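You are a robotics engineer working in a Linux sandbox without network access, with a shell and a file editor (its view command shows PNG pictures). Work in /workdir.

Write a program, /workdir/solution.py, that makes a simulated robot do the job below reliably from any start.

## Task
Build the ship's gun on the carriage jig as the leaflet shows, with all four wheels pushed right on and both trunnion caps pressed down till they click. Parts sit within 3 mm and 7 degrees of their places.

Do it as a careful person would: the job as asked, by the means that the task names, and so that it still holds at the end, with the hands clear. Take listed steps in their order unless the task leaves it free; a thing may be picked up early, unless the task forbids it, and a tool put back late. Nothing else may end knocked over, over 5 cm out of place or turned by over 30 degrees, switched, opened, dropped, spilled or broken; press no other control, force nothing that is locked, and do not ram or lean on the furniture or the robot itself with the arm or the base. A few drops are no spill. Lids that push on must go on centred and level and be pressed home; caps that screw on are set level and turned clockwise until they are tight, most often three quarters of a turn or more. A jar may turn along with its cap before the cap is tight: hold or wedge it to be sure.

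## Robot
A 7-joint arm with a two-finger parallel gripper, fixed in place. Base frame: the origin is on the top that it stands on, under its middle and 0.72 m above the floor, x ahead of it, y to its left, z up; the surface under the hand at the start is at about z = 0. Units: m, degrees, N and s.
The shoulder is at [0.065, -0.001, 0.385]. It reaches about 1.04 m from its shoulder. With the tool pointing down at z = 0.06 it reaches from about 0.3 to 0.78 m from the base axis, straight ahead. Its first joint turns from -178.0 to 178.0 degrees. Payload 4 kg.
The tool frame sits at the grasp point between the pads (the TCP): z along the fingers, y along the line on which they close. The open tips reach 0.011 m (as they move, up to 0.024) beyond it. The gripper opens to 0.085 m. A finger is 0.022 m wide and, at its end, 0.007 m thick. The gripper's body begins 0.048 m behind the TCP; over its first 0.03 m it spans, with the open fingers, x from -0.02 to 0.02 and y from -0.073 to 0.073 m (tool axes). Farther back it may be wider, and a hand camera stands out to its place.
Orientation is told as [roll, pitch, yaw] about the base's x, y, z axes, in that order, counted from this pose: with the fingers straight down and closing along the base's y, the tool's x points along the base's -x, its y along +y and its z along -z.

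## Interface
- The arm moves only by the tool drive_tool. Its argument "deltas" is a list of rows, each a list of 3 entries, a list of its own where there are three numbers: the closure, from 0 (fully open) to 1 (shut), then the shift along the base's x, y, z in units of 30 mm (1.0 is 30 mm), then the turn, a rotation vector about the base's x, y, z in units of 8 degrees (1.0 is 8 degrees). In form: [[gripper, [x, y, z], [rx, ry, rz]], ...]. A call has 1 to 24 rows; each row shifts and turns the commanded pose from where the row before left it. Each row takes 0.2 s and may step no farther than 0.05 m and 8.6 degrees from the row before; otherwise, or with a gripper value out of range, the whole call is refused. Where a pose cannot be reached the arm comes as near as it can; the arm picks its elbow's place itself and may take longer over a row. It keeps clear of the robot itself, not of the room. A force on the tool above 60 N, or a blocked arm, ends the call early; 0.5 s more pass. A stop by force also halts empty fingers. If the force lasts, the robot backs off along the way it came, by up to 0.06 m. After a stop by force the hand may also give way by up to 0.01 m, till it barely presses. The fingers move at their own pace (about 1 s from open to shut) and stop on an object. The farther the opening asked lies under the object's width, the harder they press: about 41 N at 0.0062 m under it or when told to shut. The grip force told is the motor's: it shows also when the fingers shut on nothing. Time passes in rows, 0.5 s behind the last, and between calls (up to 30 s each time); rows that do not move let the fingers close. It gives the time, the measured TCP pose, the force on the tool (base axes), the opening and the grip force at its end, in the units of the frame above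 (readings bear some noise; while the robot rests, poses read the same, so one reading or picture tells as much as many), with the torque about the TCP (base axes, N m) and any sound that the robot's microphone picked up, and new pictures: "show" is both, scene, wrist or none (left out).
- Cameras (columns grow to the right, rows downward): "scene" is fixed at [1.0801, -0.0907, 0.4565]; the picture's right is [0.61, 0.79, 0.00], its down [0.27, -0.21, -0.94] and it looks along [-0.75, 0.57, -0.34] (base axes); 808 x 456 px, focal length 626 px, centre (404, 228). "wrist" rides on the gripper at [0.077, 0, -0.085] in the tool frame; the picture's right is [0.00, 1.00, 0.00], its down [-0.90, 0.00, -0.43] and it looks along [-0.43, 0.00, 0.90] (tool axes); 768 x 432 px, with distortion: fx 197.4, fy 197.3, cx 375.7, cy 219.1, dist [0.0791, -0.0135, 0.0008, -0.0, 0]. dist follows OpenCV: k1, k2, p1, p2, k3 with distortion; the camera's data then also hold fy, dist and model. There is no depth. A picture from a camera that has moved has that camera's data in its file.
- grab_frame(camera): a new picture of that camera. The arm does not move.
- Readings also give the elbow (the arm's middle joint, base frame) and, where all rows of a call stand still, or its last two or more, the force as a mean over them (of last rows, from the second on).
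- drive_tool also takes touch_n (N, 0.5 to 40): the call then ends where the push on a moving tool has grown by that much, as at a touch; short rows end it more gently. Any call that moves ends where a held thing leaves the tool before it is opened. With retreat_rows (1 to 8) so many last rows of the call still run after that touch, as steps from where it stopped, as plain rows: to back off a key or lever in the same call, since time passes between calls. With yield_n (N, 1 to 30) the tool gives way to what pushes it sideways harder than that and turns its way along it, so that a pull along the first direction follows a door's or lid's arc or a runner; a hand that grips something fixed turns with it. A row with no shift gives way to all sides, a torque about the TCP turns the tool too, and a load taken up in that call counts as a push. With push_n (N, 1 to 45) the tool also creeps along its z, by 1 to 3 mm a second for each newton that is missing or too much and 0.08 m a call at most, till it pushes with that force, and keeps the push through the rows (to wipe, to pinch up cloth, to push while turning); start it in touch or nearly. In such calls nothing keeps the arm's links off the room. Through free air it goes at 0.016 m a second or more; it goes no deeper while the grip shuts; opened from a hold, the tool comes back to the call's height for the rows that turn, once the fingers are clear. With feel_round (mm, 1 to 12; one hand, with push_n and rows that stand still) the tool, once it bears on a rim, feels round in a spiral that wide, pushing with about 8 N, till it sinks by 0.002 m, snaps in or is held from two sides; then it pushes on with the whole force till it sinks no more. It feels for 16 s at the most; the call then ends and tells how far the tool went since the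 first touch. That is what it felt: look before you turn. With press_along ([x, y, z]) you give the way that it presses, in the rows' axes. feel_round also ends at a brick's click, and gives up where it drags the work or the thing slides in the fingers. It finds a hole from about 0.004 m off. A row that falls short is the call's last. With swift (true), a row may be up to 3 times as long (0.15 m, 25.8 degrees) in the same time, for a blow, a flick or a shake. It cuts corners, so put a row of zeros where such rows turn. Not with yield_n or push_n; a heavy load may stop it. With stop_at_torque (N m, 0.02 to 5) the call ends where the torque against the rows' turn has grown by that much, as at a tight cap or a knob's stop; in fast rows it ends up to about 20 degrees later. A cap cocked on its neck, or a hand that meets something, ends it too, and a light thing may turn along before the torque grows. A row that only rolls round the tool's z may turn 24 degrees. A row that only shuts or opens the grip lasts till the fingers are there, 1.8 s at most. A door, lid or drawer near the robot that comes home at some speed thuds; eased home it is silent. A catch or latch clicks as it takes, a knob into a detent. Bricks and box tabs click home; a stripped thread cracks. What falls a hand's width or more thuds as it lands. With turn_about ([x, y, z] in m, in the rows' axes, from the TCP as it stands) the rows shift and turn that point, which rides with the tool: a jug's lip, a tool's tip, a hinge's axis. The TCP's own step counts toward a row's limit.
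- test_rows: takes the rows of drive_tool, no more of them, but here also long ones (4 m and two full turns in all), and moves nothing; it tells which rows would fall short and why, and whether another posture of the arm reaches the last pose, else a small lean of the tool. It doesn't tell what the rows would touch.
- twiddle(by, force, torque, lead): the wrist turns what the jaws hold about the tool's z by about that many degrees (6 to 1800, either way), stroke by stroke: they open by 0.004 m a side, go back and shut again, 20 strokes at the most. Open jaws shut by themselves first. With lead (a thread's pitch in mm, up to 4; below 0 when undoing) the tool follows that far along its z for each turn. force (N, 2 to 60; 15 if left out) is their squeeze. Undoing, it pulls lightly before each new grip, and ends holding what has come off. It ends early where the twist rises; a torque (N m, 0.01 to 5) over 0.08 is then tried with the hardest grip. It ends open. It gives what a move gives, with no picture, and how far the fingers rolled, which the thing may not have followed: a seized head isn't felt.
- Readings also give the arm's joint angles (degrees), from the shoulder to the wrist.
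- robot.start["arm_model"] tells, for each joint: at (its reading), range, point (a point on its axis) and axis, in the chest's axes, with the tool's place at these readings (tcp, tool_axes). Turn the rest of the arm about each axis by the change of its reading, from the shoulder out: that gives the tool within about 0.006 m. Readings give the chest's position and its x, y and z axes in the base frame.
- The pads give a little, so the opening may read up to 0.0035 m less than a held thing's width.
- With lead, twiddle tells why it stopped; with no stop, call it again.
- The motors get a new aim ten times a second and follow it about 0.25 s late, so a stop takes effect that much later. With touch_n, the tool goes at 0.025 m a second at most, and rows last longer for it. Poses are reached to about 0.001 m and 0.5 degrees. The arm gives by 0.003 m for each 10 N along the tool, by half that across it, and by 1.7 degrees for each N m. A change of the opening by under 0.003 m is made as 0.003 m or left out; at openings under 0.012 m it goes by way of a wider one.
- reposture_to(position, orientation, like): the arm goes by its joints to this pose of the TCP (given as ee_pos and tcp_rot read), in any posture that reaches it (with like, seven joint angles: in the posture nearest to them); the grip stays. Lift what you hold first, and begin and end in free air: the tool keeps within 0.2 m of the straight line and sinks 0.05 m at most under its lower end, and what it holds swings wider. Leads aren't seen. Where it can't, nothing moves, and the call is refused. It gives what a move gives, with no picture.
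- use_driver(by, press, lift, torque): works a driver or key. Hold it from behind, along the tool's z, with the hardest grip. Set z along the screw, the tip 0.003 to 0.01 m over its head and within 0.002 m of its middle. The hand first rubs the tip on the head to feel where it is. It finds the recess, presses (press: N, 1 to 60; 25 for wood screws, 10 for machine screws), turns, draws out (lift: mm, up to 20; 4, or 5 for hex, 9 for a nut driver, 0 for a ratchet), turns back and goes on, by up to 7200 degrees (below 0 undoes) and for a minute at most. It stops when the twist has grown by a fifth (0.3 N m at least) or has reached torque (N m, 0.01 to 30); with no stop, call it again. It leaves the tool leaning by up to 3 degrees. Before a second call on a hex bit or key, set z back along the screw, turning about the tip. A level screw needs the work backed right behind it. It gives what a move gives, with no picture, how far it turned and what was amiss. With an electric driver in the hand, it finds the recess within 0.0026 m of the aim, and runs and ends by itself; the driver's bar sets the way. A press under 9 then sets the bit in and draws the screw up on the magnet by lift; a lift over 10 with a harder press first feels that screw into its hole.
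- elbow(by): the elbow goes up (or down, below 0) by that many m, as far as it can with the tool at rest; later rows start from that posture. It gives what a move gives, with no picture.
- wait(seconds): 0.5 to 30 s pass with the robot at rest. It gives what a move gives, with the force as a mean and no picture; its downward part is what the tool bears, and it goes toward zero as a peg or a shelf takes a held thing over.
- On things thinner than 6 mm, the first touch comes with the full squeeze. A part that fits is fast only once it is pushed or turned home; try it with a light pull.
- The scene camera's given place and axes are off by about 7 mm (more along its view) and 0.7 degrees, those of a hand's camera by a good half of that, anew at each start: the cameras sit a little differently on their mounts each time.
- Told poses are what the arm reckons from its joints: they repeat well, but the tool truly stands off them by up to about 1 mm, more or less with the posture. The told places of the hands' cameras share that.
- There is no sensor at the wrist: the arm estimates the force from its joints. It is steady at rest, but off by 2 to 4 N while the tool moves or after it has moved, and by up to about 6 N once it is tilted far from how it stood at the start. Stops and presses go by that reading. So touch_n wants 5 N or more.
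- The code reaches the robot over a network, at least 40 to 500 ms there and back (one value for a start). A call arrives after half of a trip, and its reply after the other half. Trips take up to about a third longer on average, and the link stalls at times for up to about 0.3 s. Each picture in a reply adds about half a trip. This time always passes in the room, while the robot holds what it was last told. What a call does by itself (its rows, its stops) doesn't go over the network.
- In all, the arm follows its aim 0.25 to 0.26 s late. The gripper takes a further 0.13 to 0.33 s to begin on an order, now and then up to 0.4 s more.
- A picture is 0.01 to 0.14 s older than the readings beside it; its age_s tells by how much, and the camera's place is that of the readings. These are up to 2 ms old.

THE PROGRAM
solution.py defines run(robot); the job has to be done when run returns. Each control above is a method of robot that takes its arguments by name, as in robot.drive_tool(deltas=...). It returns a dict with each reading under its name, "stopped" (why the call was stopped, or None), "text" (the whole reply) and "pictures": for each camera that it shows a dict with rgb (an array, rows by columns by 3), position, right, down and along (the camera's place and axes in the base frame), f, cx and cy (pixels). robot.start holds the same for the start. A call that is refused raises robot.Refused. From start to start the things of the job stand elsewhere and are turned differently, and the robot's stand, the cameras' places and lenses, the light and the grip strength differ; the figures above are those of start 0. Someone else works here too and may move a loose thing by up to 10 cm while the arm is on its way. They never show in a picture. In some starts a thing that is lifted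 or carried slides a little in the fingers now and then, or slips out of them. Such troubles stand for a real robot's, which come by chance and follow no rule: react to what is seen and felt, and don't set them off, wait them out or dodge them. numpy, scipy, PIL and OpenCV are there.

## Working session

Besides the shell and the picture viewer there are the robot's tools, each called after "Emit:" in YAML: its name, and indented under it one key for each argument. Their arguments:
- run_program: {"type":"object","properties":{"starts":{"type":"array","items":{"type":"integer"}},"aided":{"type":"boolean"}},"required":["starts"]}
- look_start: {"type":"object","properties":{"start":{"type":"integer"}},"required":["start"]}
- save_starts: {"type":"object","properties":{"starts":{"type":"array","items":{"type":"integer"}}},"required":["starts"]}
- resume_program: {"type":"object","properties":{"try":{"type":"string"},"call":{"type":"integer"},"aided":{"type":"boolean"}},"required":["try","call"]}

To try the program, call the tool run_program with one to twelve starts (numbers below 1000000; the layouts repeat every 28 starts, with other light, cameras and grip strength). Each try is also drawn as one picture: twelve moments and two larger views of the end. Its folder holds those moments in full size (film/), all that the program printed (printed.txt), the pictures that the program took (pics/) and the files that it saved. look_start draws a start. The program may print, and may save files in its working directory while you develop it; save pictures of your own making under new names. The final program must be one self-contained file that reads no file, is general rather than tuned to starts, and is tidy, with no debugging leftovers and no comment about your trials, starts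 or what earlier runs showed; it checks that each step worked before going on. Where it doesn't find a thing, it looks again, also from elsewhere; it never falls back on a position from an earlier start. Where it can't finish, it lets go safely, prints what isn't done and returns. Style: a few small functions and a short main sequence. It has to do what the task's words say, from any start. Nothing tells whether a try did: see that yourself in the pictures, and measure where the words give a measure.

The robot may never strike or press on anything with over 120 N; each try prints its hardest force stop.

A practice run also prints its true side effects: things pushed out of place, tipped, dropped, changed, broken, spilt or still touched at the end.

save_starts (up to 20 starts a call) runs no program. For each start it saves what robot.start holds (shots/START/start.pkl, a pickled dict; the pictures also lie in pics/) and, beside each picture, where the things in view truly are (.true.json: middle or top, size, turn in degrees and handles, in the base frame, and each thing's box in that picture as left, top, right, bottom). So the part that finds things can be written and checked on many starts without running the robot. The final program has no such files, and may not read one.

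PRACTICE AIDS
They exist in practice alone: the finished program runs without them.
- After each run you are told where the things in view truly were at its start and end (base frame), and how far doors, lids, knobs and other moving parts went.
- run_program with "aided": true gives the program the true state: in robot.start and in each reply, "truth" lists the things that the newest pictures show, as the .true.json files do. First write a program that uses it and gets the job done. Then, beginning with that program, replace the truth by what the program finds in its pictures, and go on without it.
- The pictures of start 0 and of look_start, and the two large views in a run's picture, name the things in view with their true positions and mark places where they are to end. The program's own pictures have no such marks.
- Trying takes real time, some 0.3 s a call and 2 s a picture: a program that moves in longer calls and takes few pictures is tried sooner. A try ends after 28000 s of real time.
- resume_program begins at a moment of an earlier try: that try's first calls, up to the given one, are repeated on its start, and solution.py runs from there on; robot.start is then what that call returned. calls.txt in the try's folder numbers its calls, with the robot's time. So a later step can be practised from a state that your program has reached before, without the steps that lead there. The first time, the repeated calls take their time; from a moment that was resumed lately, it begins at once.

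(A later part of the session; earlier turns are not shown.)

```bash
cd /workdir; wc -l src/*.py dbg.py
```

```text
  236 src/a_geom.py
  236 src/b_hand.py
  120 src/bb_kinds.py
  202 src/c_view.py
  290 src/d_fit.py
  323 src/e_bench.py
  112 src/f_plan.py
  260 src/g_job.py
   73 dbg.py
 1852 total
```

```bash
cd /workdir; cat src/d_fit.py
```

```text
# ---------------------------------------------------------------- finding parts

# Each colour's tint against the mat's (red over green, green over blue, brightness), and spread.
COLOURS = {
    "mat": ((0.0, 0.0, -0.1), (0.06, 0.06, 0.6)),
    "pale": ((0.15, 0.14, 0.45), (0.06, 0.07, 0.4)),
    "black": ((0.19, 0.08, -0.9), (0.06, 0.07, 0.35)),
    "wood": ((0.57, 0.43, -0.4), (0.12, 0.12, 0.7)),
    "red": ((0.9, 0.21, -0.6), (0.2, 0.09, 0.7)),
    "yellow": ((0.34, 0.73, 0.2), (0.12, 0.19, 0.7)),
}


def classify(view, mat):
    """Gives the view a map for each colour: how likely each pixel is to be of it."""
    tint = view.tint - mat
    odds = {name: (1 + (((tint - np.float32(mean)) / np.float32(spread)) ** 2).sum(2) / 6) ** -4
            for name, (mean, spread) in COLOURS.items()}
    total = sum(odds.values()) + 1e-5
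    view.likeness = {name: odd / total for name, odd in odds.items()}


def silhouette(view, shape, pose):
    mask = np.zeros(view.clear.shape, np.uint8)
    eye = apply(inv(pose), view.camera[:3, 3])
    faces = apply(pose, shape.faces[((eye - shape.faces[:, 0]) * shape.normals).sum(1) > 0])
    faces = faces[(apply(inv(view.camera), faces)[..., 2] > 15).all(1)]
    for face in (view.project(faces) * 16).astype(np.int32):
        cv2.fillConvexPoly(mask, face, 1, shift=4)
    return mask


def hidden(eye, points, parts):
    """Which points have a face of one of the parts between them and the eye."""
    rays, covered = points - eye, np.zeros(len(points), bool)
    for part in parts:
        shape, towards = part.kind.shape, part.middle - eye
        near = np.flatnonzero(norm(np.cross(unit(rays), towards)) < shape.radius)
        local = rays[near] @ part.pose[:3, :3]
        faces = shape.faces - apply(inv(part.pose), eye)
        depth = (faces[:, 0] * shape.normals).sum(1)
        faces, normals, depth = faces[depth < 0], shape.normals[depth < 0], depth[depth < 0]
        hit = local @ normals.T < depth - 0.25
        for k in range(3):
            hit &= local @ np.cross(faces[:, k - 1], faces[:, k]).T <= 0
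        covered[near] |= hit.any(1)
    return covered


def visible_edges(view, part, others):
    """The part's edge points in sight, their outward normals in the picture, and which outline it."""
    shape, eye = part.kind.shape, view.camera[:3, 3]
    to_eye = unit(apply(inv(part.pose), eye) - shape.edge)
    left, right = (to_eye * shape.left).sum(1), (to_eye * shape.right).sum(1)
    outline = (left > 0) != (right > 0)
    pick = np.flatnonzero(outline | (shape.sharp & (np.minimum(left, right) > 0.2)))
    points = apply(part.pose, shape.edge[pick])
    pick = pick[view.sees(points) & ~hidden(eye, points, [part, *others])] if len(pick) else pick
    pixels, ahead, outward = (view.project(apply(part.pose, shape.edge[pick] + 0.1 * way[pick]))
                              for way in (0 * shape.along, shape.along, shape.left + shape.right))
    normals = unit(ahead - pixels) @ [[0, 1], [-1, 0]]
    normals *= np.where(((outward - pixels) * normals).sum(1) < 0, -1, 1)[:, None]
    return shape.edge[pick], pixels, normals, outline[pick]


def match_edges(view, part, others, reach):
    """Looks across each of the part's edges, up to reach pixels, for the edge in the picture.

    Returns the edge points, the pixels found, the normals, a weight and the distance of each.
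    """
    points, pixels, normals, outline = visible_edges(view, part, others)
    if len(points) == 0:
        return points, pixels, normals, np.zeros(0), np.zeros(0)
    steps = np.arange(-reach - 2, reach + 2.1, 0.5)
    line = pixels[:, None] + steps[:, None] * normals[:, None]
    strip = line[:, :, None] + np.array([-0.8, 0, 0.8])[:, None] * (normals @ [[0, 1], [-1, 0]])[:, None, None]
    rgb = sample(view.rgb, strip).mean(2)
    change = (rgb[:, 2:] - rgb[:, :-2]) @ [[2, 0, 0.4], [-2, 2, 0.4], [0, -2, 0.2]]
    strength = norm(change)[:, 3:-3] / (rgb.mean((1, 2))[:, None] + 20)
    likeness = sample(view.likeness[part.kind.colour], line)
    inner, outer = likeness[:, :-8], likeness[:, 8:]
    fitting = np.where(outline[:, None], (0.1 + inner) * (1 - 0.6 * outer), 0.6 * inner * outer)
    fitting *= sample(view.clear, line[:, 8:]) * sample(view.clear, line[:, :-8])
    summit = (strength >= np.roll(strength, 1, 1)) & (strength >= np.roll(strength, -1, 1))
    summit[:, [0, -1]] = False
    worth = summit * np.minimum(strength / 0.15, 1.5) * fitting * np.exp(-(steps[4:-4] / reach) ** 2)
    rows, best = np.arange(len(points)), worth.argmax(1).clip(1, worth.shape[1] - 2)
    place, height = peaks(strength[rows[:, None], best[:, None] + [-1, 0, 1]])
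    distance = steps[4] + 0.5 * (best + place - 1)
    weight = summit[rows, best] * fitting[rows, best] * np.clip((height - 0.03) / 0.12, 0, 1)
    return points, pixels + distance[:, None] * normals, normals, weight, distance


def moved(parts, motion):
    return [Part(part.kind, motion @ part.pose) for part in parts]


def fit(parts, views, others, spread, frame=None, reaches=(6, 3, 2)):
    """The motion that lays the edges of the parts, moved as one, on those in the views.

    The spread is how far they may be off, along and about the axes of the frame.
    """
    frame = shift(*parts[0].middle) if frame is None else frame
    values, back = np.zeros(6), inv(frame)
    for reach in reaches:
        copies = moved(parts, frame @ nudge(values) @ back)
        matches, tolerance = [], reach / 5
        for view, (part, copy) in itertools.product(views, zip(parts, copies)):
            rest = [other for other in copies if other is not copy] + others
            points, pixels, normals, weight, _ = match_edges(view, copy, rest, reach)
            matches.append((view, apply(back @ part.pose, points), pixels, normals,
                            np.sqrt(weight * 250 / max(len(weight), 120))))

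        def errors(step):
            pose, rows = frame @ nudge(values + step), [(values + step) / spread]
            for view, points, pixels, normals, scale in matches:
                miss = ((view.project(apply(pose, points)) - pixels) * normals).sum(1) / tolerance
                rows.append(scale * np.sign(miss) * tolerance * np.sqrt(np.log1p(miss ** 2)))
            return np.concatenate(rows)

        values = values + least_squares(errors, np.zeros(6), method="lm", max_nfev=70,
                                        xtol=1e-3, ftol=1e-4).x
    return frame @ nudge(values) @ back


def refit(part, views, others, spread=(8, 8, 4, 8, 8, 10), frame=None, reaches=(6, 3, 2)):
    """A copy of the part, fitted to the views, and its support."""
    copy = Part(part.kind, fit([part], views, others, spread, frame, reaches) @ part.pose)
    return copy, support(copy, views, others)


def visible_skin(view, part, others):
    """Points on the part that the view shows, and their share of those that face it."""
    shape, eye = part.kind.shape, view.camera[:3, 3]
    points = apply(part.pose, shape.skin[:300])
    facing = (unit(eye - points) * (shape.skin_normals[:300] @ part.pose[:3, :3].T)).sum(1) > 0.3
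    shown = facing & view.sees(points) & ~hidden(eye, points, [part, *others])
    return points[shown], shown.sum() / facing.sum()


def in_sight(part, views, others):
    return any(visible_skin(view, part, others)[1] > 0.35 for view in views)


def support(part, views, others):
    """How well the views bear out the part's pose, from 0 to 1."""
    edges = filled = count = 0
    for view in views:
        *_, weight, distance = match_edges(view, part, others, 2)
        points = visible_skin(view, part, others)[0]
        if len(weight) > 10 and len(points) > 5:
            edges += (np.minimum(weight / 0.4, 1) * np.exp(-(distance / 0.9) ** 2)).sum()
            filled += sample(view.likeness[part.kind.colour], view.project(points)).mean() * len(weight)
            count += len(weight)
    return edges * filled / max(count, 1) ** 2


def group_support(parts, views, others):
    rests = [others + [other for other in parts if other is not part] for part in parts]
    return np.mean([support(part, views, rest) for part, rest in zip(parts, rests)
                    if in_sight(part, views, rest)] or [0])


def sweep(group, views):
    """Rough motions on the board that lay the colours of the jig and its load on those in view."""
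    jig, ticks = group[0], np.arange(-126, 127, 6)
    shifts = np.array([(x, y, 0) for x in ticks for y in ticks])
    rim = [(x, y, 0) for x in range(-84, 85, 14) for y in range(-60, 61, 12) if abs(x) == 84 or abs(y) == 60]
    marks, found = [("mat", apply(jig.pose, rim))], []
    for part in group:
        points = apply(part.pose, part.kind.shape.skin[:250 if part is jig else 50])
        marks.append((part.kind.colour, points[~hidden(jig.middle + 900 * Z, points, group)]))
    for yaw in range(-48, 49, 6):
        spin = jig.pose @ turn(Z, yaw) @ inv(jig.pose)
        votes = sum(sample(view.likeness[colour] * view.clear,
                           view.project(apply(spin, points) + shifts[:, None])).sum(1)
                    for view in views for colour, points in marks if len(points))
        found.append((votes.max(), shift(*shifts[votes.argmax()]) @ spin))
    return [motion for _, motion in sorted(found, key=lambda pair: -pair[0])[:4]]


def unexplained(view, colour, others, area):
    """Where the view shows a colour, within an area, that the other parts don't account for.

    Also gives the mask of the pixels that count.
    """
    counts = np.zeros(view.clear.shape, np.uint8)
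    rim = np.vstack([np.linspace(a, b, 30) for a, b in zip(area, np.roll(area, -1, 0))])
    rim = rim[apply(inv(view.camera), rim)[:, 2] > 15]
    if len(rim):
        cv2.fillPoly(counts, [view.project(rim).astype(np.int32)], 1)
    for other in others:
        mask = silhouette(view, other.kind.shape, other.pose)
        if other.kind.colour == colour:
            counts[cv2.dilate(mask, np.ones((5, 5))) > 0] = 0
        else:
            counts[(mask > 0) & (view.likeness[colour] < 0.5)] = 0
    counts = counts * view.clear
    return view.likeness[colour] * counts, counts


def patches(views, kind, others, area):
    """The places where the views agree on a patch of the kind's colour, the largest first."""
    cell, low, high = 2.0, area.min(0) - 20, area.max(0) + 20
    ground = np.dstack(np.meshgrid(np.arange(low[0], high[0], cell), np.arange(low[1], high[1], cell)))
    levels = np.concatenate([np.insert(ground, 2, low[2] + 20 + z, axis=2) for z in (5, 13, 20)])
    votes, voters = 0, 1e-12
    for view in views:
        likeness, counts = unexplained(view, kind.colour, others, area)
        pixels = view.project(levels)
        weight = view.sees(levels) / norm(levels - view.camera[:3, 3]) ** 3
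        votes, voters = votes + weight * sample(likeness, pixels), voters + weight * sample(counts, pixels)
    share = (votes / (voters + 500.0 ** -3)).reshape(3, *ground.shape[:2]).max(0)
    mask = cv2.morphologyEx((share > 0.6).astype(np.uint8), cv2.MORPH_OPEN, np.ones((3, 3)))
    _, _, stats, middles = cv2.connectedComponentsWithStats(mask)
    sides = np.sort(kind.shape.high - kind.shape.low)
    return [np.r_[low[:2] + cell * middles[k], low[2] + 35] for k in np.argsort(-stats[:, 4])
            if k and 0.2 * sides[0] * sides[2] < stats[k, 4] * cell ** 2 < 5 * sides[1] * sides[2]]


def best_views(views, place, count):
    """The views that show a place and its surroundings best."""
    ring = place + corners(-20, 20, -20, 20, 0, 0)
    return sorted((view for view in views if view.sees(ring).mean() > 0.4),
                  key=lambda view: norm(view.camera[:3, 3] - place) / view.sees(ring).mean() ** 2)[:count]


def lying_at(kind, rest, yaw, place, floor):
    """The pose of a part that lies one way, with its middle over a place."""
    pose = turn(Z, yaw) @ rest
    middle = apply(pose, kind.shape.middle)
    return shift(*(place - middle)[:2], floor - apply(pose, kind.shape.hull)[:, 2].min()) @ pose


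def guesses(view, kind, place, floor, evidence):
    """For each way of lying, the poses whose silhouettes cover the evidence best."""
    poses = []
    for rest in kind.rests:
        scored = []
        for yaw in np.arange(0, 360, 6 if kind.shape.radius > 55 else 12):
            pose = lying_at(kind, rest, yaw, place, floor)
            mask = np.pad(silhouette(view, kind.shape, pose), 100)
            x, y, w, h = cv2.boundingRect(mask)
            if w == 0:
                continue
            inside = mask[y - 4:y + h + 4, x - 4:x + w + 4].astype(np.float32)
            rim = cv2.dilate(inside, np.ones((7, 7))) - inside
            scores = cv2.matchTemplate(evidence[y - 24:y + h + 24, x - 24:x + w + 24],
                                       inside - rim, cv2.TM_CCORR)
            _, score, _, at = cv2.minMaxLoc(scores)
            middle = apply(pose, kind.shape.middle)
            target = view.on_level(view.project(middle) + at - 20, middle[2])
            scored.append((score, yaw, shift(*(target - middle)) @ pose))
        scored.sort(key=lambda guess: -guess[0])
        for score, _, pose in scored:
            if sum(rest is r for r, _, _ in poses) < 3 and not any(
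                    rest is r and norm(difference(kind, p, pose)[3:]) < 30 for r, _, p in poses):
                poses.append((rest, score, pose))
    top = max((score for _, score, _ in poses), default=0)
    return [pose for _, score, pose in poses if score > 0.55 * top > 0]


def difference(kind, a, b):
    """The least offset between two poses of a part, its symmetry allowed for."""
    least = min((offset(a, b @ twin) for twin in kind.twins), key=lambda d: norm(d[3:]))
    if kind is WHEELS:
        axis = (inv(a) @ b)[:3, 1]
        least[3:] = np.degrees(np.cross(Y, axis * np.sign(axis[1] + 1e-9)))
        least[3:] *= np.degrees(np.arccos(min(abs(axis[1]), 1))) / (norm(least[3:]) + 1e-9)
    return least


def merit(found):
    """The support of a fitted part, with a bonus for standing upright."""
    part, score = found
    return score * (1.13 if max((part.pose @ twin)[2, 2] for twin in part.kind.twins) > 0.9 else 1)


def identify(kind, place, floor, views, others, area):
    """The part of this kind that best explains the views around a place, and its support."""
    views = best_views(views, place, 3)
    if not views:
        return None, 0
    likeness, counts = unexplained(views[0], kind.colour, others, area)
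    evidence = np.pad((2 * likeness - counts).astype(np.float32), 100)
    fits = [refit(Part(kind, pose), views, others, reaches=(9, 6, 3, 2))
            for pose in guesses(views[0], kind, place, floor, evidence)]
    return max(fits, key=merit, default=(None, 0))
```

```bash
cd /workdir; cat src/e_bench.py
```

```text
# ---------------------------------------------------------------- the bench

FOUND = 0.38
SUPPORTS = 0.0, BOARD_THICKNESS, BOARD_THICKNESS + 7


def room_shape(board):
    """What stands around the work: table, board, leaflet, walls and the robot's own stand."""
    leaflet = [(x, y, z) for x in (-340, 340) for y, z in ((172, -9), (318, 262), (430, 262), (430, -9))]
    around = [corners(-900, 900, -900, 900, -300, -9), corners(-340, 340, -165, 165, -100, 0), leaflet,
              corners(590, 900, -900, 900, -9, 900), corners(-900, 900, 570, 900, -9, 900)]
    stand = [corners(-110, 122, -135, 222, 58, 100), corners(-105, 105, -105, 105, 0, 450),
             corners(-100, -30, 135, 205, 0, 900)]
    return Solids([apply(board, piece) for piece in around] + stand)


def resting(part):
    """The part set flat on the table, the board or a holder, if it lies nearly so."""
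    shape, up = part.kind.shape, part.pose[2, :3]
    rest = max((rest[2, :3] for rest in part.kind.rests), key=lambda rest: rest @ up)
    tilt = np.degrees(np.cross(part.pose[:3, :3] @ rest, Z))
    pose = shift(*part.middle) @ turn(tilt) @ shift(*-part.middle) @ part.pose
    drop = min(SUPPORTS - apply(pose, shape.hull)[:, 2].min(), key=abs)
    if norm(tilt) < 180 / shape.radius and abs(drop) < 3.5:
        return Part(part.kind, shift(z=drop) @ pose)
    return None


def refine(part, views, others):
    """A copy of a loose part, fitted to the views, and its support."""
    free, score = refit(part, views, others)
    flat = resting(free)
    if flat:
        flat, flat_score = refit(flat, views, others, (4, 4, 0.01, 0.01, 0.01, 5), reaches=(3, 2))
        if flat_score > 0.8 * score:
            return flat, max(score, flat_score)
    return free, score


def apart(a, b):
    """How far any point of a part is from its place in another pose of that part."""
    hull = a.kind.shape.hull
    return norm(apply(nudge(difference(a.kind, a.pose, b.pose)), hull) - hull).max()


class Bench:
    """Keeps track of the board and the parts, and moves the hand about clear of them."""

    def __init__(self, robot):
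        self.arm = Arm(robot)
        self.mount = self.camera_seat = self.mat = None
        self.board = self.room = None
        self.parts, self.held, self.clicked = [], None, set()

    # ---- what is known

    def of_kind(self, kind):
        return [part for part in self.parts if part.kind is kind]

    def others(self, *parts):
        return [Part(FIXTURES, self.board)] + [part for part in self.parts if part not in parts]

    @property
    def jig(self):
        return self.of_kind(JIGS)[0]

    def lacks(self, kind):
        return len(self.of_kind(kind)) < kind.count

    def in_seat(self, seat):
        return next((part for part in self.parts if part.seat is seat), None)

    def seats_to_do(self):
        return [seat for seat in SEATS
                if self.in_seat(seat) is None or (seat.kind is CAPS and seat not in self.clicked)]

    def area(self, kind):
        """The corners of the area in which a part of this kind may lie."""
        x, y, z = (335, 160, 0) if kind is JIGS else (470, 207, -BOARD_THICKNESS)
        return apply(self.board, [(-x, -y, z), (x, -y, z), (x, y, z), (-x, y, z)])

    def floor(self, place):
        return BOARD_THICKNESS * (abs(apply(inv(self.board), place)[:2]) < BOARD_HALF + 3).all()

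    def obstacles(self, *spared):
        return Cloud(np.vstack([apply(part.pose, part.kind.shape.hull) for part in self.others(*spared)]))

    def clearance(self, tool, solids, obstacles, enough=15):
        """How far solids that ride on the tool are from the room and from the obstacles."""
        room = self.room.distances(apply(tool, solids.points)).min()
        return room if room < 0 else min(room, solids.distance(obstacles, tool, enough))

    # ---- moving

    def load(self):
        """The solids that ride on the tool, and the obstacles that they have to keep clear of."""
        hand = hand_shape(round(self.arm.gap))
        if not self.held:
            return hand, self.obstacles()
        part, grip = self.held
        box = corners(*np.c_[part.kind.shape.low, part.kind.shape.high].ravel())
        return Solids(hand.pieces + [apply(inv(grip.tool), box)]), self.obstacles(part)

    def way_to(self, goal):
        """A path up, across and down to a pose, as low as the things on the way allow, if any."""
        arm, load = self.arm, self.load()
        ends = [(end[:2, 3], self.clearance(end, *load) - 1.5) for end in (arm.aim, goal)]

        def is_clear(pose):
            wanted = min(14, *(room + 0.4 * norm(pose[:2, 3] - place) for place, room in ends))
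            return arm.kinematics.within_reach(pose) and self.clearance(pose, *load) > wanted

        for height in min(arm.aim[2, 3], goal[2, 3]) + np.array([0, 15, 30, 50, 75, 100, 140, 200]):
            up, over = (arm.kinematics.drawn_in(shift(z=max(0, height - end[2, 3])) @ end)
                        for end in (arm.aim, goal))
            legs = [(arm.aim, up), (up, over), (over, goal)]
            if all(is_clear(pose) for a, b in legs for pose in arm.route(a, b, 12)):
                routes = [arm.route(a, b, 30) for a, b in legs]
                return [pose for route in routes for pose in route + route[-1:]] or [goal]
        return None

    def travel(self, goal):
        path = self.way_to(goal)
        if path is None:
            raise Mishap("there is no clear way")
        if not self.arm.follow(path):
            self.check_hold()
            raise Mishap("the arm was stopped on its way")

    def check_hold(self):
        if self.held:
            part, grip = self.held
            part.pose = self.arm.pose @ inv(grip.tool)
            if self.arm.gap < grip.width - 5:
                self.held = None
                self.parts.remove(part)
                raise Mishap(f"the {part.kind.name} slipped out of the fingers")

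    def usable(self, poses):
        """Those of the poses that are in easy reach and well clear of everything."""
        load = self.load()
        return (pose for pose in poses
                if self.clearance(pose, *load) > 15 and self.arm.kinematics.strain(pose) < 1.5)

    # ---- looking

    def snap(self):
        """A new view. Once the camera is calibrated, it also tells where the hand truly is."""
        view = View(self.arm.picture(), self.arm.told, self.arm.gap)
        if self.mat is None:
            view.mask_hand()
        else:
            self.prepare(view)
            self.arm.correct(view.tool)
        return view

    def prepare(self, view):
        view.camera, view.tool = view.told @ self.camera_seat, view.told @ inv(self.mount)
        view.mask_hand()
        view.camera = register(view, self.board, self.mat)
        view.tool = view.camera @ inv(self.mount @ self.camera_seat)
        classify(view, self.mat)

    def visit(self, choices):
        """A view from the first pose of each choice that can be got to."""
        views = []
        for poses in choices:
            pose = next(filter(self.way_to, self.usable(poses)), None)
            if pose is not None:
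                self.travel(pose)
                views.append(self.snap())
        return views

    def look_at(self, place, spin=None, height=55):
        """Views of a place from close by, one from each side."""
        spin = lean_and_spin(self.arm.aim)[1] if spin is None else spin
        outward = np.cross(unit(place * [1, 1, 0] - 60 * X), Z)
        stands = [shift(*place + (height + rise) * Z) @ turn(outward, lean) @ turn(Z, spin + extra)
                  for rise in (0, 40, 90) for lean in (0, 15, -15, 30, -30)
                  for extra in (0, 30, -30, 60, -60, 90, -90, 180)]
        return self.visit([stand @ shift(30, side) @ DOWN for stand in stands] for side in (-45, 45))

    def find_bench(self):
        """Finds the board, in the scene camera's picture or else by looking round."""
        arm = self.arm
        arm.move(shift(z=max(0, 340 - arm.aim[2, 3])) @ arm.aim)
        board = find_board(View(arm.picture("scene")))
        for _ in range(4):
            if board is not None:
                over = (board @ shift(0, -20, 320) @ turn(Z, spin) @ shift(30) @ DOWN for spin in (-90, 90))
                arm.move(min(over, key=arm.kinematics.strain))
            view = self.snap()
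            seen = find_board(view)
            if seen is not None and board is not None and norm((seen - board)[:3, 3]) < 120:
                self.board, self.room = seen, room_shape(seen)
                return view
            board = seen
            if seen is None:
                arm.move(shift(*arm.aim[:3, 3]) @ turn(Z, heading(arm.aim[:3, 0]) + 270) @ DOWN)
        raise Unfinished("the board was not found")

    def overview(self, height=150, along=0):
        """Views of the whole board, with the hand turned and leaning in several ways."""
        stops = [(-190, -90, 0), (0, -90, 20), (190, -90, 0), (190, 90, 0), (0, 90, -20), (-190, 90, 0),
                 (0, 0, 15), (0, 180, 15), (0, 0, -15), (0, 180, -15)]
        poses = [next(self.usable(
            self.board @ shift((x + along) * share, -30, height) @ turn(Z, spin + extra)
            @ shift(30) @ turn(Y, lean) @ DOWN
            for share in (1, 0.75, 0.5) for extra in (0, 30, -30)), None) for x, spin, lean in stops]
        poses = sorted((pose for pose in poses if pose is not None), key=self.arm.kinematics.winding)
        return self.visit([pose] for pose in poses)

    def survey(self):
        """Finds the board, calibrates the hand's camera on it, and finds the parts."""
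        views = [self.find_bench(), *self.overview()]
        self.camera_seat, self.board, error = calibrate(views, self.board, mat_tint(views, self.board))
        if error > 0.5:
            raise Unfinished("the camera could not be calibrated on the board")
        self.room, self.mat = room_shape(self.board), mat_tint(views, self.board)
        self.mount = find_mount(views)
        for view in views:
            self.prepare(view)
        self.search(views)
        if any(map(self.lacks, KINDS)):
            self.take_stock()

    def search(self, views):
        """Adds those of the missing parts that the views show, in their seats or loose."""
        for kind in KINDS:
            tried = []
            while self.lacks(kind) and (self.find_seated(kind, views) or self.find_loose(kind, views, tried)):
                pass

    def find_seated(self, kind, views):
        for seat in SEATS:
            if seat.kind is kind and self.in_seat(seat) is None and not self.lacks(JIGS):
                part = Part(kind, self.jig.pose @ seat.pose, seat)
                if in_sight(part, views, self.others()) and self.sits(part, views, FOUND):
                    self.parts.append(part)
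                    return True
        return False

    def find_loose(self, kind, views, tried):
        others, area = self.others(), self.area(kind)
        for place in patches(views, kind, others, area):
            if all(norm(place - old) > 4 for old in tried):
                tried.append(place)
                part, score = identify(kind, place, self.floor(place), views, others, area)
                if score > FOUND and all(norm(part.middle - other.middle) > 9 for other in self.parts):
                    if kind is JIGS and part.pose[:3, 0] @ self.board[:3, 0] < 0:
                        part.pose = part.pose @ FLIP
                    self.parts.append(refine(part, best_views(views, part.middle, 4), others)[0])
                    return True
        return False

    def take_stock(self):
        """Checks where everything is, and looks for what is missing, from nearer if need be."""
        for height, shifts in ((150, (0,)), (100, (-70, 70)), (170, (-120, 120))):
            views = [view for along in shifts for view in self.overview(height, along)]
            if not self.lacks(JIGS):
                self.locate_jig(best_views(views, self.jig.middle, 5))
            for part in [part for part in self.parts if part.kind is not JIGS]:
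                if in_sight(part, views, self.others(part)):
                    self.recheck(part, views)
            self.search(views)
            if not any(map(self.lacks, KINDS)):
                return

    def sits(self, part, views, least=FOUND / 3):
        """Whether the views bear out that a part is in its seat, rather than close by or gone."""
        others = self.others(part)
        views = sorted(views, key=lambda view: -visible_skin(view, part, others)[1]
                       / norm(view.camera[:3, 3] - part.middle))[:4]
        seated = support(part, views, others)
        seen, score = refit(part, views, others, (2, 2, 2, 3, 3, 3))
        note("  check", part.seat.name, difference(part.kind, part.pose, seen.pose), "apart", apart(part, seen), "seated", seated, "free", score)
        return score > least and (apart(part, seen) < 2 or seated > 0.7 * score)

    def recheck(self, part, views, afresh=False):
        """Fits a part to new views. Returns whether it is still there; if not, it is forgotten."""
        if part.seat and self.sits(part, views):
            return True
        others, views = self.others(part), best_views(views, part.middle, 4)
        seen, score = refine(part, views, others)
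        if afresh:
            rival, _ = identify(part.kind, part.middle, self.floor(part.middle), views, others, self.area(part.kind))
            if rival and merit(refine(rival, views, others)) > 1.08 * merit((seen, score)):
                note("  rival", apart(rival, seen), score, _)
                seen, score = refine(rival, views, others)
        part.pose, part.seat = seen.pose, None
        if score < FOUND:
            note("  lost", part.kind.name, score)
            self.parts.remove(part)
        return score >= FOUND

    def fit_jig(self, views, spared=None, start=SAME):
        """The motion that fits the jig, and all that sits on it, to the views, and its support."""
        group = [self.jig] + [part for part in self.parts if part.seat and part is not spared]
        others = self.others(*group)
        motion = fit(moved(group, start), views, others, (4, 4, 0.02, 0.01, 0.01, 3)) @ start
        return motion, group_support(moved(group, motion), views, others)

    def jig_stays(self, view):
        """Whether a view shows the jig where it is thought to be."""
        motion, score = self.fit_jig([view])
        change = offset(self.jig.pose, motion @ self.jig.pose)
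        note("  stays", change[[0, 1, 5]], score)
        return score > 0.15 and norm(change[:3]) < 1.3 and norm(change[3:]) < 1.2

    def locate_jig(self, views, spared=None):
        """Finds the jig, with all that sits on it, in new views."""
        group = [self.jig] + [part for part in self.parts if part.seat]
        fits = [self.fit_jig(views, spared)]
        if fits[0][1] < FOUND and views:
            fits += [self.fit_jig(views, spared, start) for start in sweep(group, views)]
        motion, score = max(fits, key=lambda found: found[1])
        note("  jig", offset(self.jig.pose, motion @ self.jig.pose)[[0, 1, 5]], score, len(fits))
        if score < 0.2:
            raise Mishap("the jig is not where it was")
        for part in group:
            part.pose = motion @ part.pose
```

```bash
cd /workdir; cat src/g_job.py
```

```text
# ---------------------------------------------------------------- handling parts

def top_of(part):
    return np.r_[part.middle[:2], apply(part.pose, part.kind.shape.hull)[:, 2].max()]


def confirm(bench, part, views, afresh=False):
    """Fits a loose part to close views. It must be where the plan had it."""
    planned = Part(part.kind, part.pose)
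    if not bench.recheck(part, views, afresh):
        raise Mishap(f"the {part.kind.name} is not where it was")
    if apart(planned, part) > 4:
        raise Replan()
    part.pose = planned.pose @ nudge(difference(part.kind, planned.pose, part.pose))


def pick_up(bench, part, plan):
    arm, grip = bench.arm, plan.grip
    part.pose = part.pose @ plan.twin
    views = bench.look_at(top_of(part), lean_and_spin(part.pose @ grip.tool)[1])
    confirm(bench, part, views, afresh=True)
    arm.open_to(plan.open_before)
    bench.travel(part.pose @ grip.tool @ shift(z=-APPROACH))
    last, others = bench.snap(), bench.others(part)
    if in_sight(part, [last], others) and support(part, [last], others) < FOUND / 2:
        confirm(bench, part, [last])
    confirm(bench, part, views + [last])
    tool = part.pose @ grip.tool
    arm.settle(tool @ shift(z=-14), 0.9, tool[:3, 2])
    arm.move(tool, 3, touch_n=8)
    if offset(arm.pose, tool)[2] > 2.5:
        raise Mishap(f"the fingers met something above the {part.kind.name}")
    arm.settle(tool, 0.6, tool[:3, 1])
    arm.open_to(0)
    if not -4 < arm.gap - grip.width < 2.5:
        arm.open_to(plan.open_before)
        raise Mishap(f"the fingers missed the {part.kind.name}")
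    error = offset(tool, bench.snap().tool)
    bench.held = part, Grip(grip.tool @ nudge(error * [1, 0, 1, 0, 1, 0]), grip.width, 0, grip.firm)
    note("picked", part.kind.name, error, arm.gap, arm.reply["gripper_force"])
    arm.move(shift(*way_out(bench, part)) @ arm.aim, 10)
    bench.check_hold()


def sight(bench):
    """Looks at where the held part sits in the fingers, as it may have slid. Returns the view."""
    part, grip = bench.held
    view = bench.snap()
    bench.check_hold()
    part.pose, others = view.tool @ inv(grip.tool), bench.others(part)
    if in_sight(part, [view], others):
        downhill = view.tool @ turn(Y, np.degrees(np.arctan2(-view.tool[2, 0], -view.tool[2, 2])))
        slides = [refit(Part(part.kind, shift(*slide * downhill[:3, 2]) @ part.pose), [view], others,
                        (0.1, 0.3, 2, 0.4, 0.7, 0.4), downhill, (3, 2)) for slide in (0, 3, 6, 9)]
        slid, score = max(slides, key=lambda found: found[1] - 0.01 * apart(part, found[0]))
        turned, turned_score = refit(part, [view], others, (8, 1.5, 8, 1, 12, 1), view.tool, (9, 6, 3, 2))
        note("  slid", in_hand(view, part, slid), score, "wide", in_hand(view, part, turned), turned_score, "TRUE", true_in_hand(view, part))
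        part.pose = turned.pose if turned_score > max(1.5 * score, FOUND) else slid.pose
        grip.tool = inv(part.pose) @ view.tool
    return view


def insert(bench, seat, twin):
    """Slides the held part into a seat on the jig. Where it meets a rim, it feels for the way in."""
    arm, (part, grip) = bench.arm, bench.held
    entry, clicks = part.kind.entry, arm.clicks

    def tool(height):
        return bench.jig.pose @ shift(*seat.way * height) @ seat.pose @ twin @ grip.tool

    def offered_up():
        bench.travel(tool(entry + 18))
        if bench.jig_stays(sight(bench)):
            arm.move(tool(entry + 4), 8)
            return bench.jig_stays(sight(bench))
        return False

    def is_home():
        bench.check_hold()
        note("  at", apply(inv(bench.jig.pose), (arm.pose @ inv(grip.tool))[:3, 3]) - seat.pose[:3, 3], arm.force)
        return arm.clicks > clicks or (arm.pose - tool(0))[:3, 3] @ way < (2 if seat.kind is CAPS else 1.2)

    for _ in range(4):
        if offered_up():
            way = bench.jig.pose[:3, :3] @ seat.way
            arm.settle(tool(entry + 1.5), 0.45, way)
            is_home()
            arm.move(tool(-3), 1.5, touch_n=14)
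            if seat.kind is WHEELS:
                bench.locate_jig([bench.snap()])
            elif not is_home():
                arm.follow([arm.aim] * 4, push_n=12, feel_round=2.5, press_along=(-way).tolist())
            if is_home():
                return
            arm.move(tool(entry + 18), 8)
        arm.move(shift(z=50) @ arm.aim, 20)
        bench.locate_jig(bench.look_at(bench.jig.middle + 70 * Z))
    raise Mishap(f"the {seat.name} did not go in")


def let_go(bench, gap):
    arm, (part, grip) = bench.arm, bench.held
    part.pose, bench.held = arm.pose @ inv(grip.tool), None
    arm.open_to(gap)
    arm.move(arm.aim @ shift(z=-APPROACH), 12)


def set_down(bench, goal, gap):
    """Puts the held part on the board, and looks at how it has come to lie."""
    part, grip = bench.held
    bench.travel(shift(z=20) @ goal @ grip.tool)
    sight(bench)
    bench.arm.move(shift(z=-5) @ goal @ grip.tool, 1.5, touch_n=6)
    bench.check_hold()
    let_go(bench, gap)
    part.pose = goal
    if not bench.recheck(part, bench.look_at(top_of(part))):
        raise Mishap(f"the {part.kind.name} did not stay as it was put down")


def press_cap(bench, cap):
    """Presses a cap down with the shut finger tips, harder and harder, till it clicks."""
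    arm, clicks = bench.arm, bench.arm.clicks
    arm.open_to(0)
    crest = apply(cap.pose, [0, -np.sign(cap.seat.pose[1, 3]), CAP.high[2]])
    spin = lean_and_spin(arm.aim)[1]
    tool = min((shift(*crest) @ turn(Z, spin + extra) @ DOWN @ shift(z=-tip(0))
                for extra in (0, 90, -90, 180)), key=arm.kinematics.strain)
    bench.travel(shift(z=15) @ tool)
    if not bench.jig_stays(bench.snap()):
        raise Mishap("the jig is not where it was")
    arm.settle(shift(z=4) @ tool, 0.6)
    free = arm.force
    for depth in range(3, 22, 2):
        arm.move(shift(z=-depth) @ tool, 1.5)
        note("  press", depth, (arm.pose - tool)[:3, 3], arm.force - free)
        if arm.clicks > clicks or norm(arm.force - free) > 46:
            break
    arm.move(shift(z=25) @ tool, 5)
    if arm.clicks == clicks:
        cap.seat = None
        raise Mishap("the trunnion cap did not click")
    bench.clicked.add(cap.seat)


# ---------------------------------------------------------------- the job

def is_on_jig(bench, part):
    return (abs(apply(inv(bench.jig.pose), part.middle)[:2]) < (85, 62)).all()


def move_aside(bench, parts):
    """Moves the first of the parts that can be taken to a free spot."""
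    for part in parts:
        plan = plan_regrip(bench, part)
        if plan:
            note("regrip", part.kind.name, plan.cost, offset(DOWN, plan.grip.tool), plan.open_before, plan.open_after)
            pick_up(bench, part, plan)
            set_down(bench, plan.goal, plan.open_after)
            return
    confirm(bench, parts[0], bench.look_at(top_of(parts[0])), afresh=True)
    raise Mishap(f"there is no way to take the {parts[0].kind.name}")


def fit_part(bench, seat):
    """Fits a loose part into a seat, or else moves what stands in the way of that."""
    jig, kind, arm = bench.jig, seat.kind, bench.arm
    loose = [part for part in bench.parts if part.seat is None and part is not jig]
    fitting = [part for part in loose if part.kind is kind]
    strays = [part for part in loose if is_on_jig(bench, part)]
    if not fitting:
        raise Mishap(f"no {kind.name} is in sight")
    way = jig.pose[:3, :3] @ seat.way * (kind.entry + 18)
    goals = [jig.pose @ seat.pose @ twin for twin in kind.twins]
    plans = [(plan_move(bench, part, goals, way, True), part) for part in fitting if strays in ([], [part])]
    plan, part = min(plans, key=lambda p: p[0].cost if p[0] else np.inf, default=(None, None))
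    if plan is None:
        neighbours = [other for other in loose
                      if any(0 < norm(other.middle - part.middle) < 90 for part in fitting)]
        move_aside(bench, strays + fitting + neighbours)
        return
    note("plan", seat.name, plan.cost, offset(DOWN, plan.grip.tool), plan.open_before, plan.open_after)
    twin, clicks = inv(jig.pose @ seat.pose) @ plan.goal, arm.clicks
    pick_up(bench, part, plan)
    insert(bench, seat, twin)
    let_go(bench, plan.open_after)
    part.seat, part.pose = seat, jig.pose @ seat.pose
    if arm.clicks > clicks:
        bench.clicked.add(seat)
    views = bench.look_at(top_of(part))
    bench.locate_jig(views, part)
    if not bench.recheck(part, views) or part.seat is None:
        raise Mishap(f"the {seat.name} is not in its place")


def inspect(bench):
    """Checks the whole gun from both sides. A part that is out of place loses its seat."""
    middle, yaw = bench.jig.middle + 50 * Z, heading(bench.jig.pose[:3, 0])
    views = [view for side in (-90, 90) for view in bench.look_at(middle, yaw + side)]
    bench.locate_jig(views)
    for part in [part for part in bench.parts if part.seat]:
        if in_sight(part, views, bench.others(part)):
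            bench.recheck(part, views)


def clear_hand(bench):
    """Puts down what the hand holds, and lifts it clear."""
    arm = bench.arm
    try:
        if bench.held:
            set_down(bench, *plan_release(bench))
    except Mishap as mishap:
        print(mishap)
    if bench.held:
        arm.move(shift(z=-arm.aim[2, 3]) @ arm.aim, 3, touch_n=6)
        let_go(bench, min(arm.gap + 12, FULL_GAP))
    arm.move(arm.aim @ shift(z=-15), 8)
    arm.move(shift(z=max(0, 170 - arm.aim[2, 3])) @ arm.aim, 15)


def build(bench):
    """Fills the seats in their order, and takes stock after each mishap."""
    tries, shaken = dict.fromkeys(SEATS, 0), False
    while bench.seats_to_do():
        seat = bench.seats_to_do()[0]
        tries[seat] += 1
        if tries[seat] > 12:
            raise Unfinished(f"the {seat.name} could not be fitted")
        try:
            if shaken or bench.lacks(JIGS):
                clear_hand(bench)
                bench.take_stock()
                note([part.kind.name + ("*" if part.seat else "") for part in bench.parts])
                shaken = False
            elif bench.in_seat(seat):
                press_cap(bench, bench.in_seat(seat))
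            else:
                fit_part(bench, seat)
            if not bench.seats_to_do():
                inspect(bench)
        except Replan:
            note("replan")
        except Mishap as mishap:
            print(mishap)
            shaken = True


def run(robot):
    bench = Bench(robot)
    try:
        bench.survey()
        note([part.kind.name + ("*" if part.seat else "") for part in bench.parts])
        build(bench)
    except (Mishap, Unfinished, robot.Refused) as trouble:
        print(trouble)
    clear_hand(bench)
    missing = [seat.name for seat in bench.seats_to_do()]
    print("Not fitted: " + ", ".join(missing) if missing else "The gun is built.")
```

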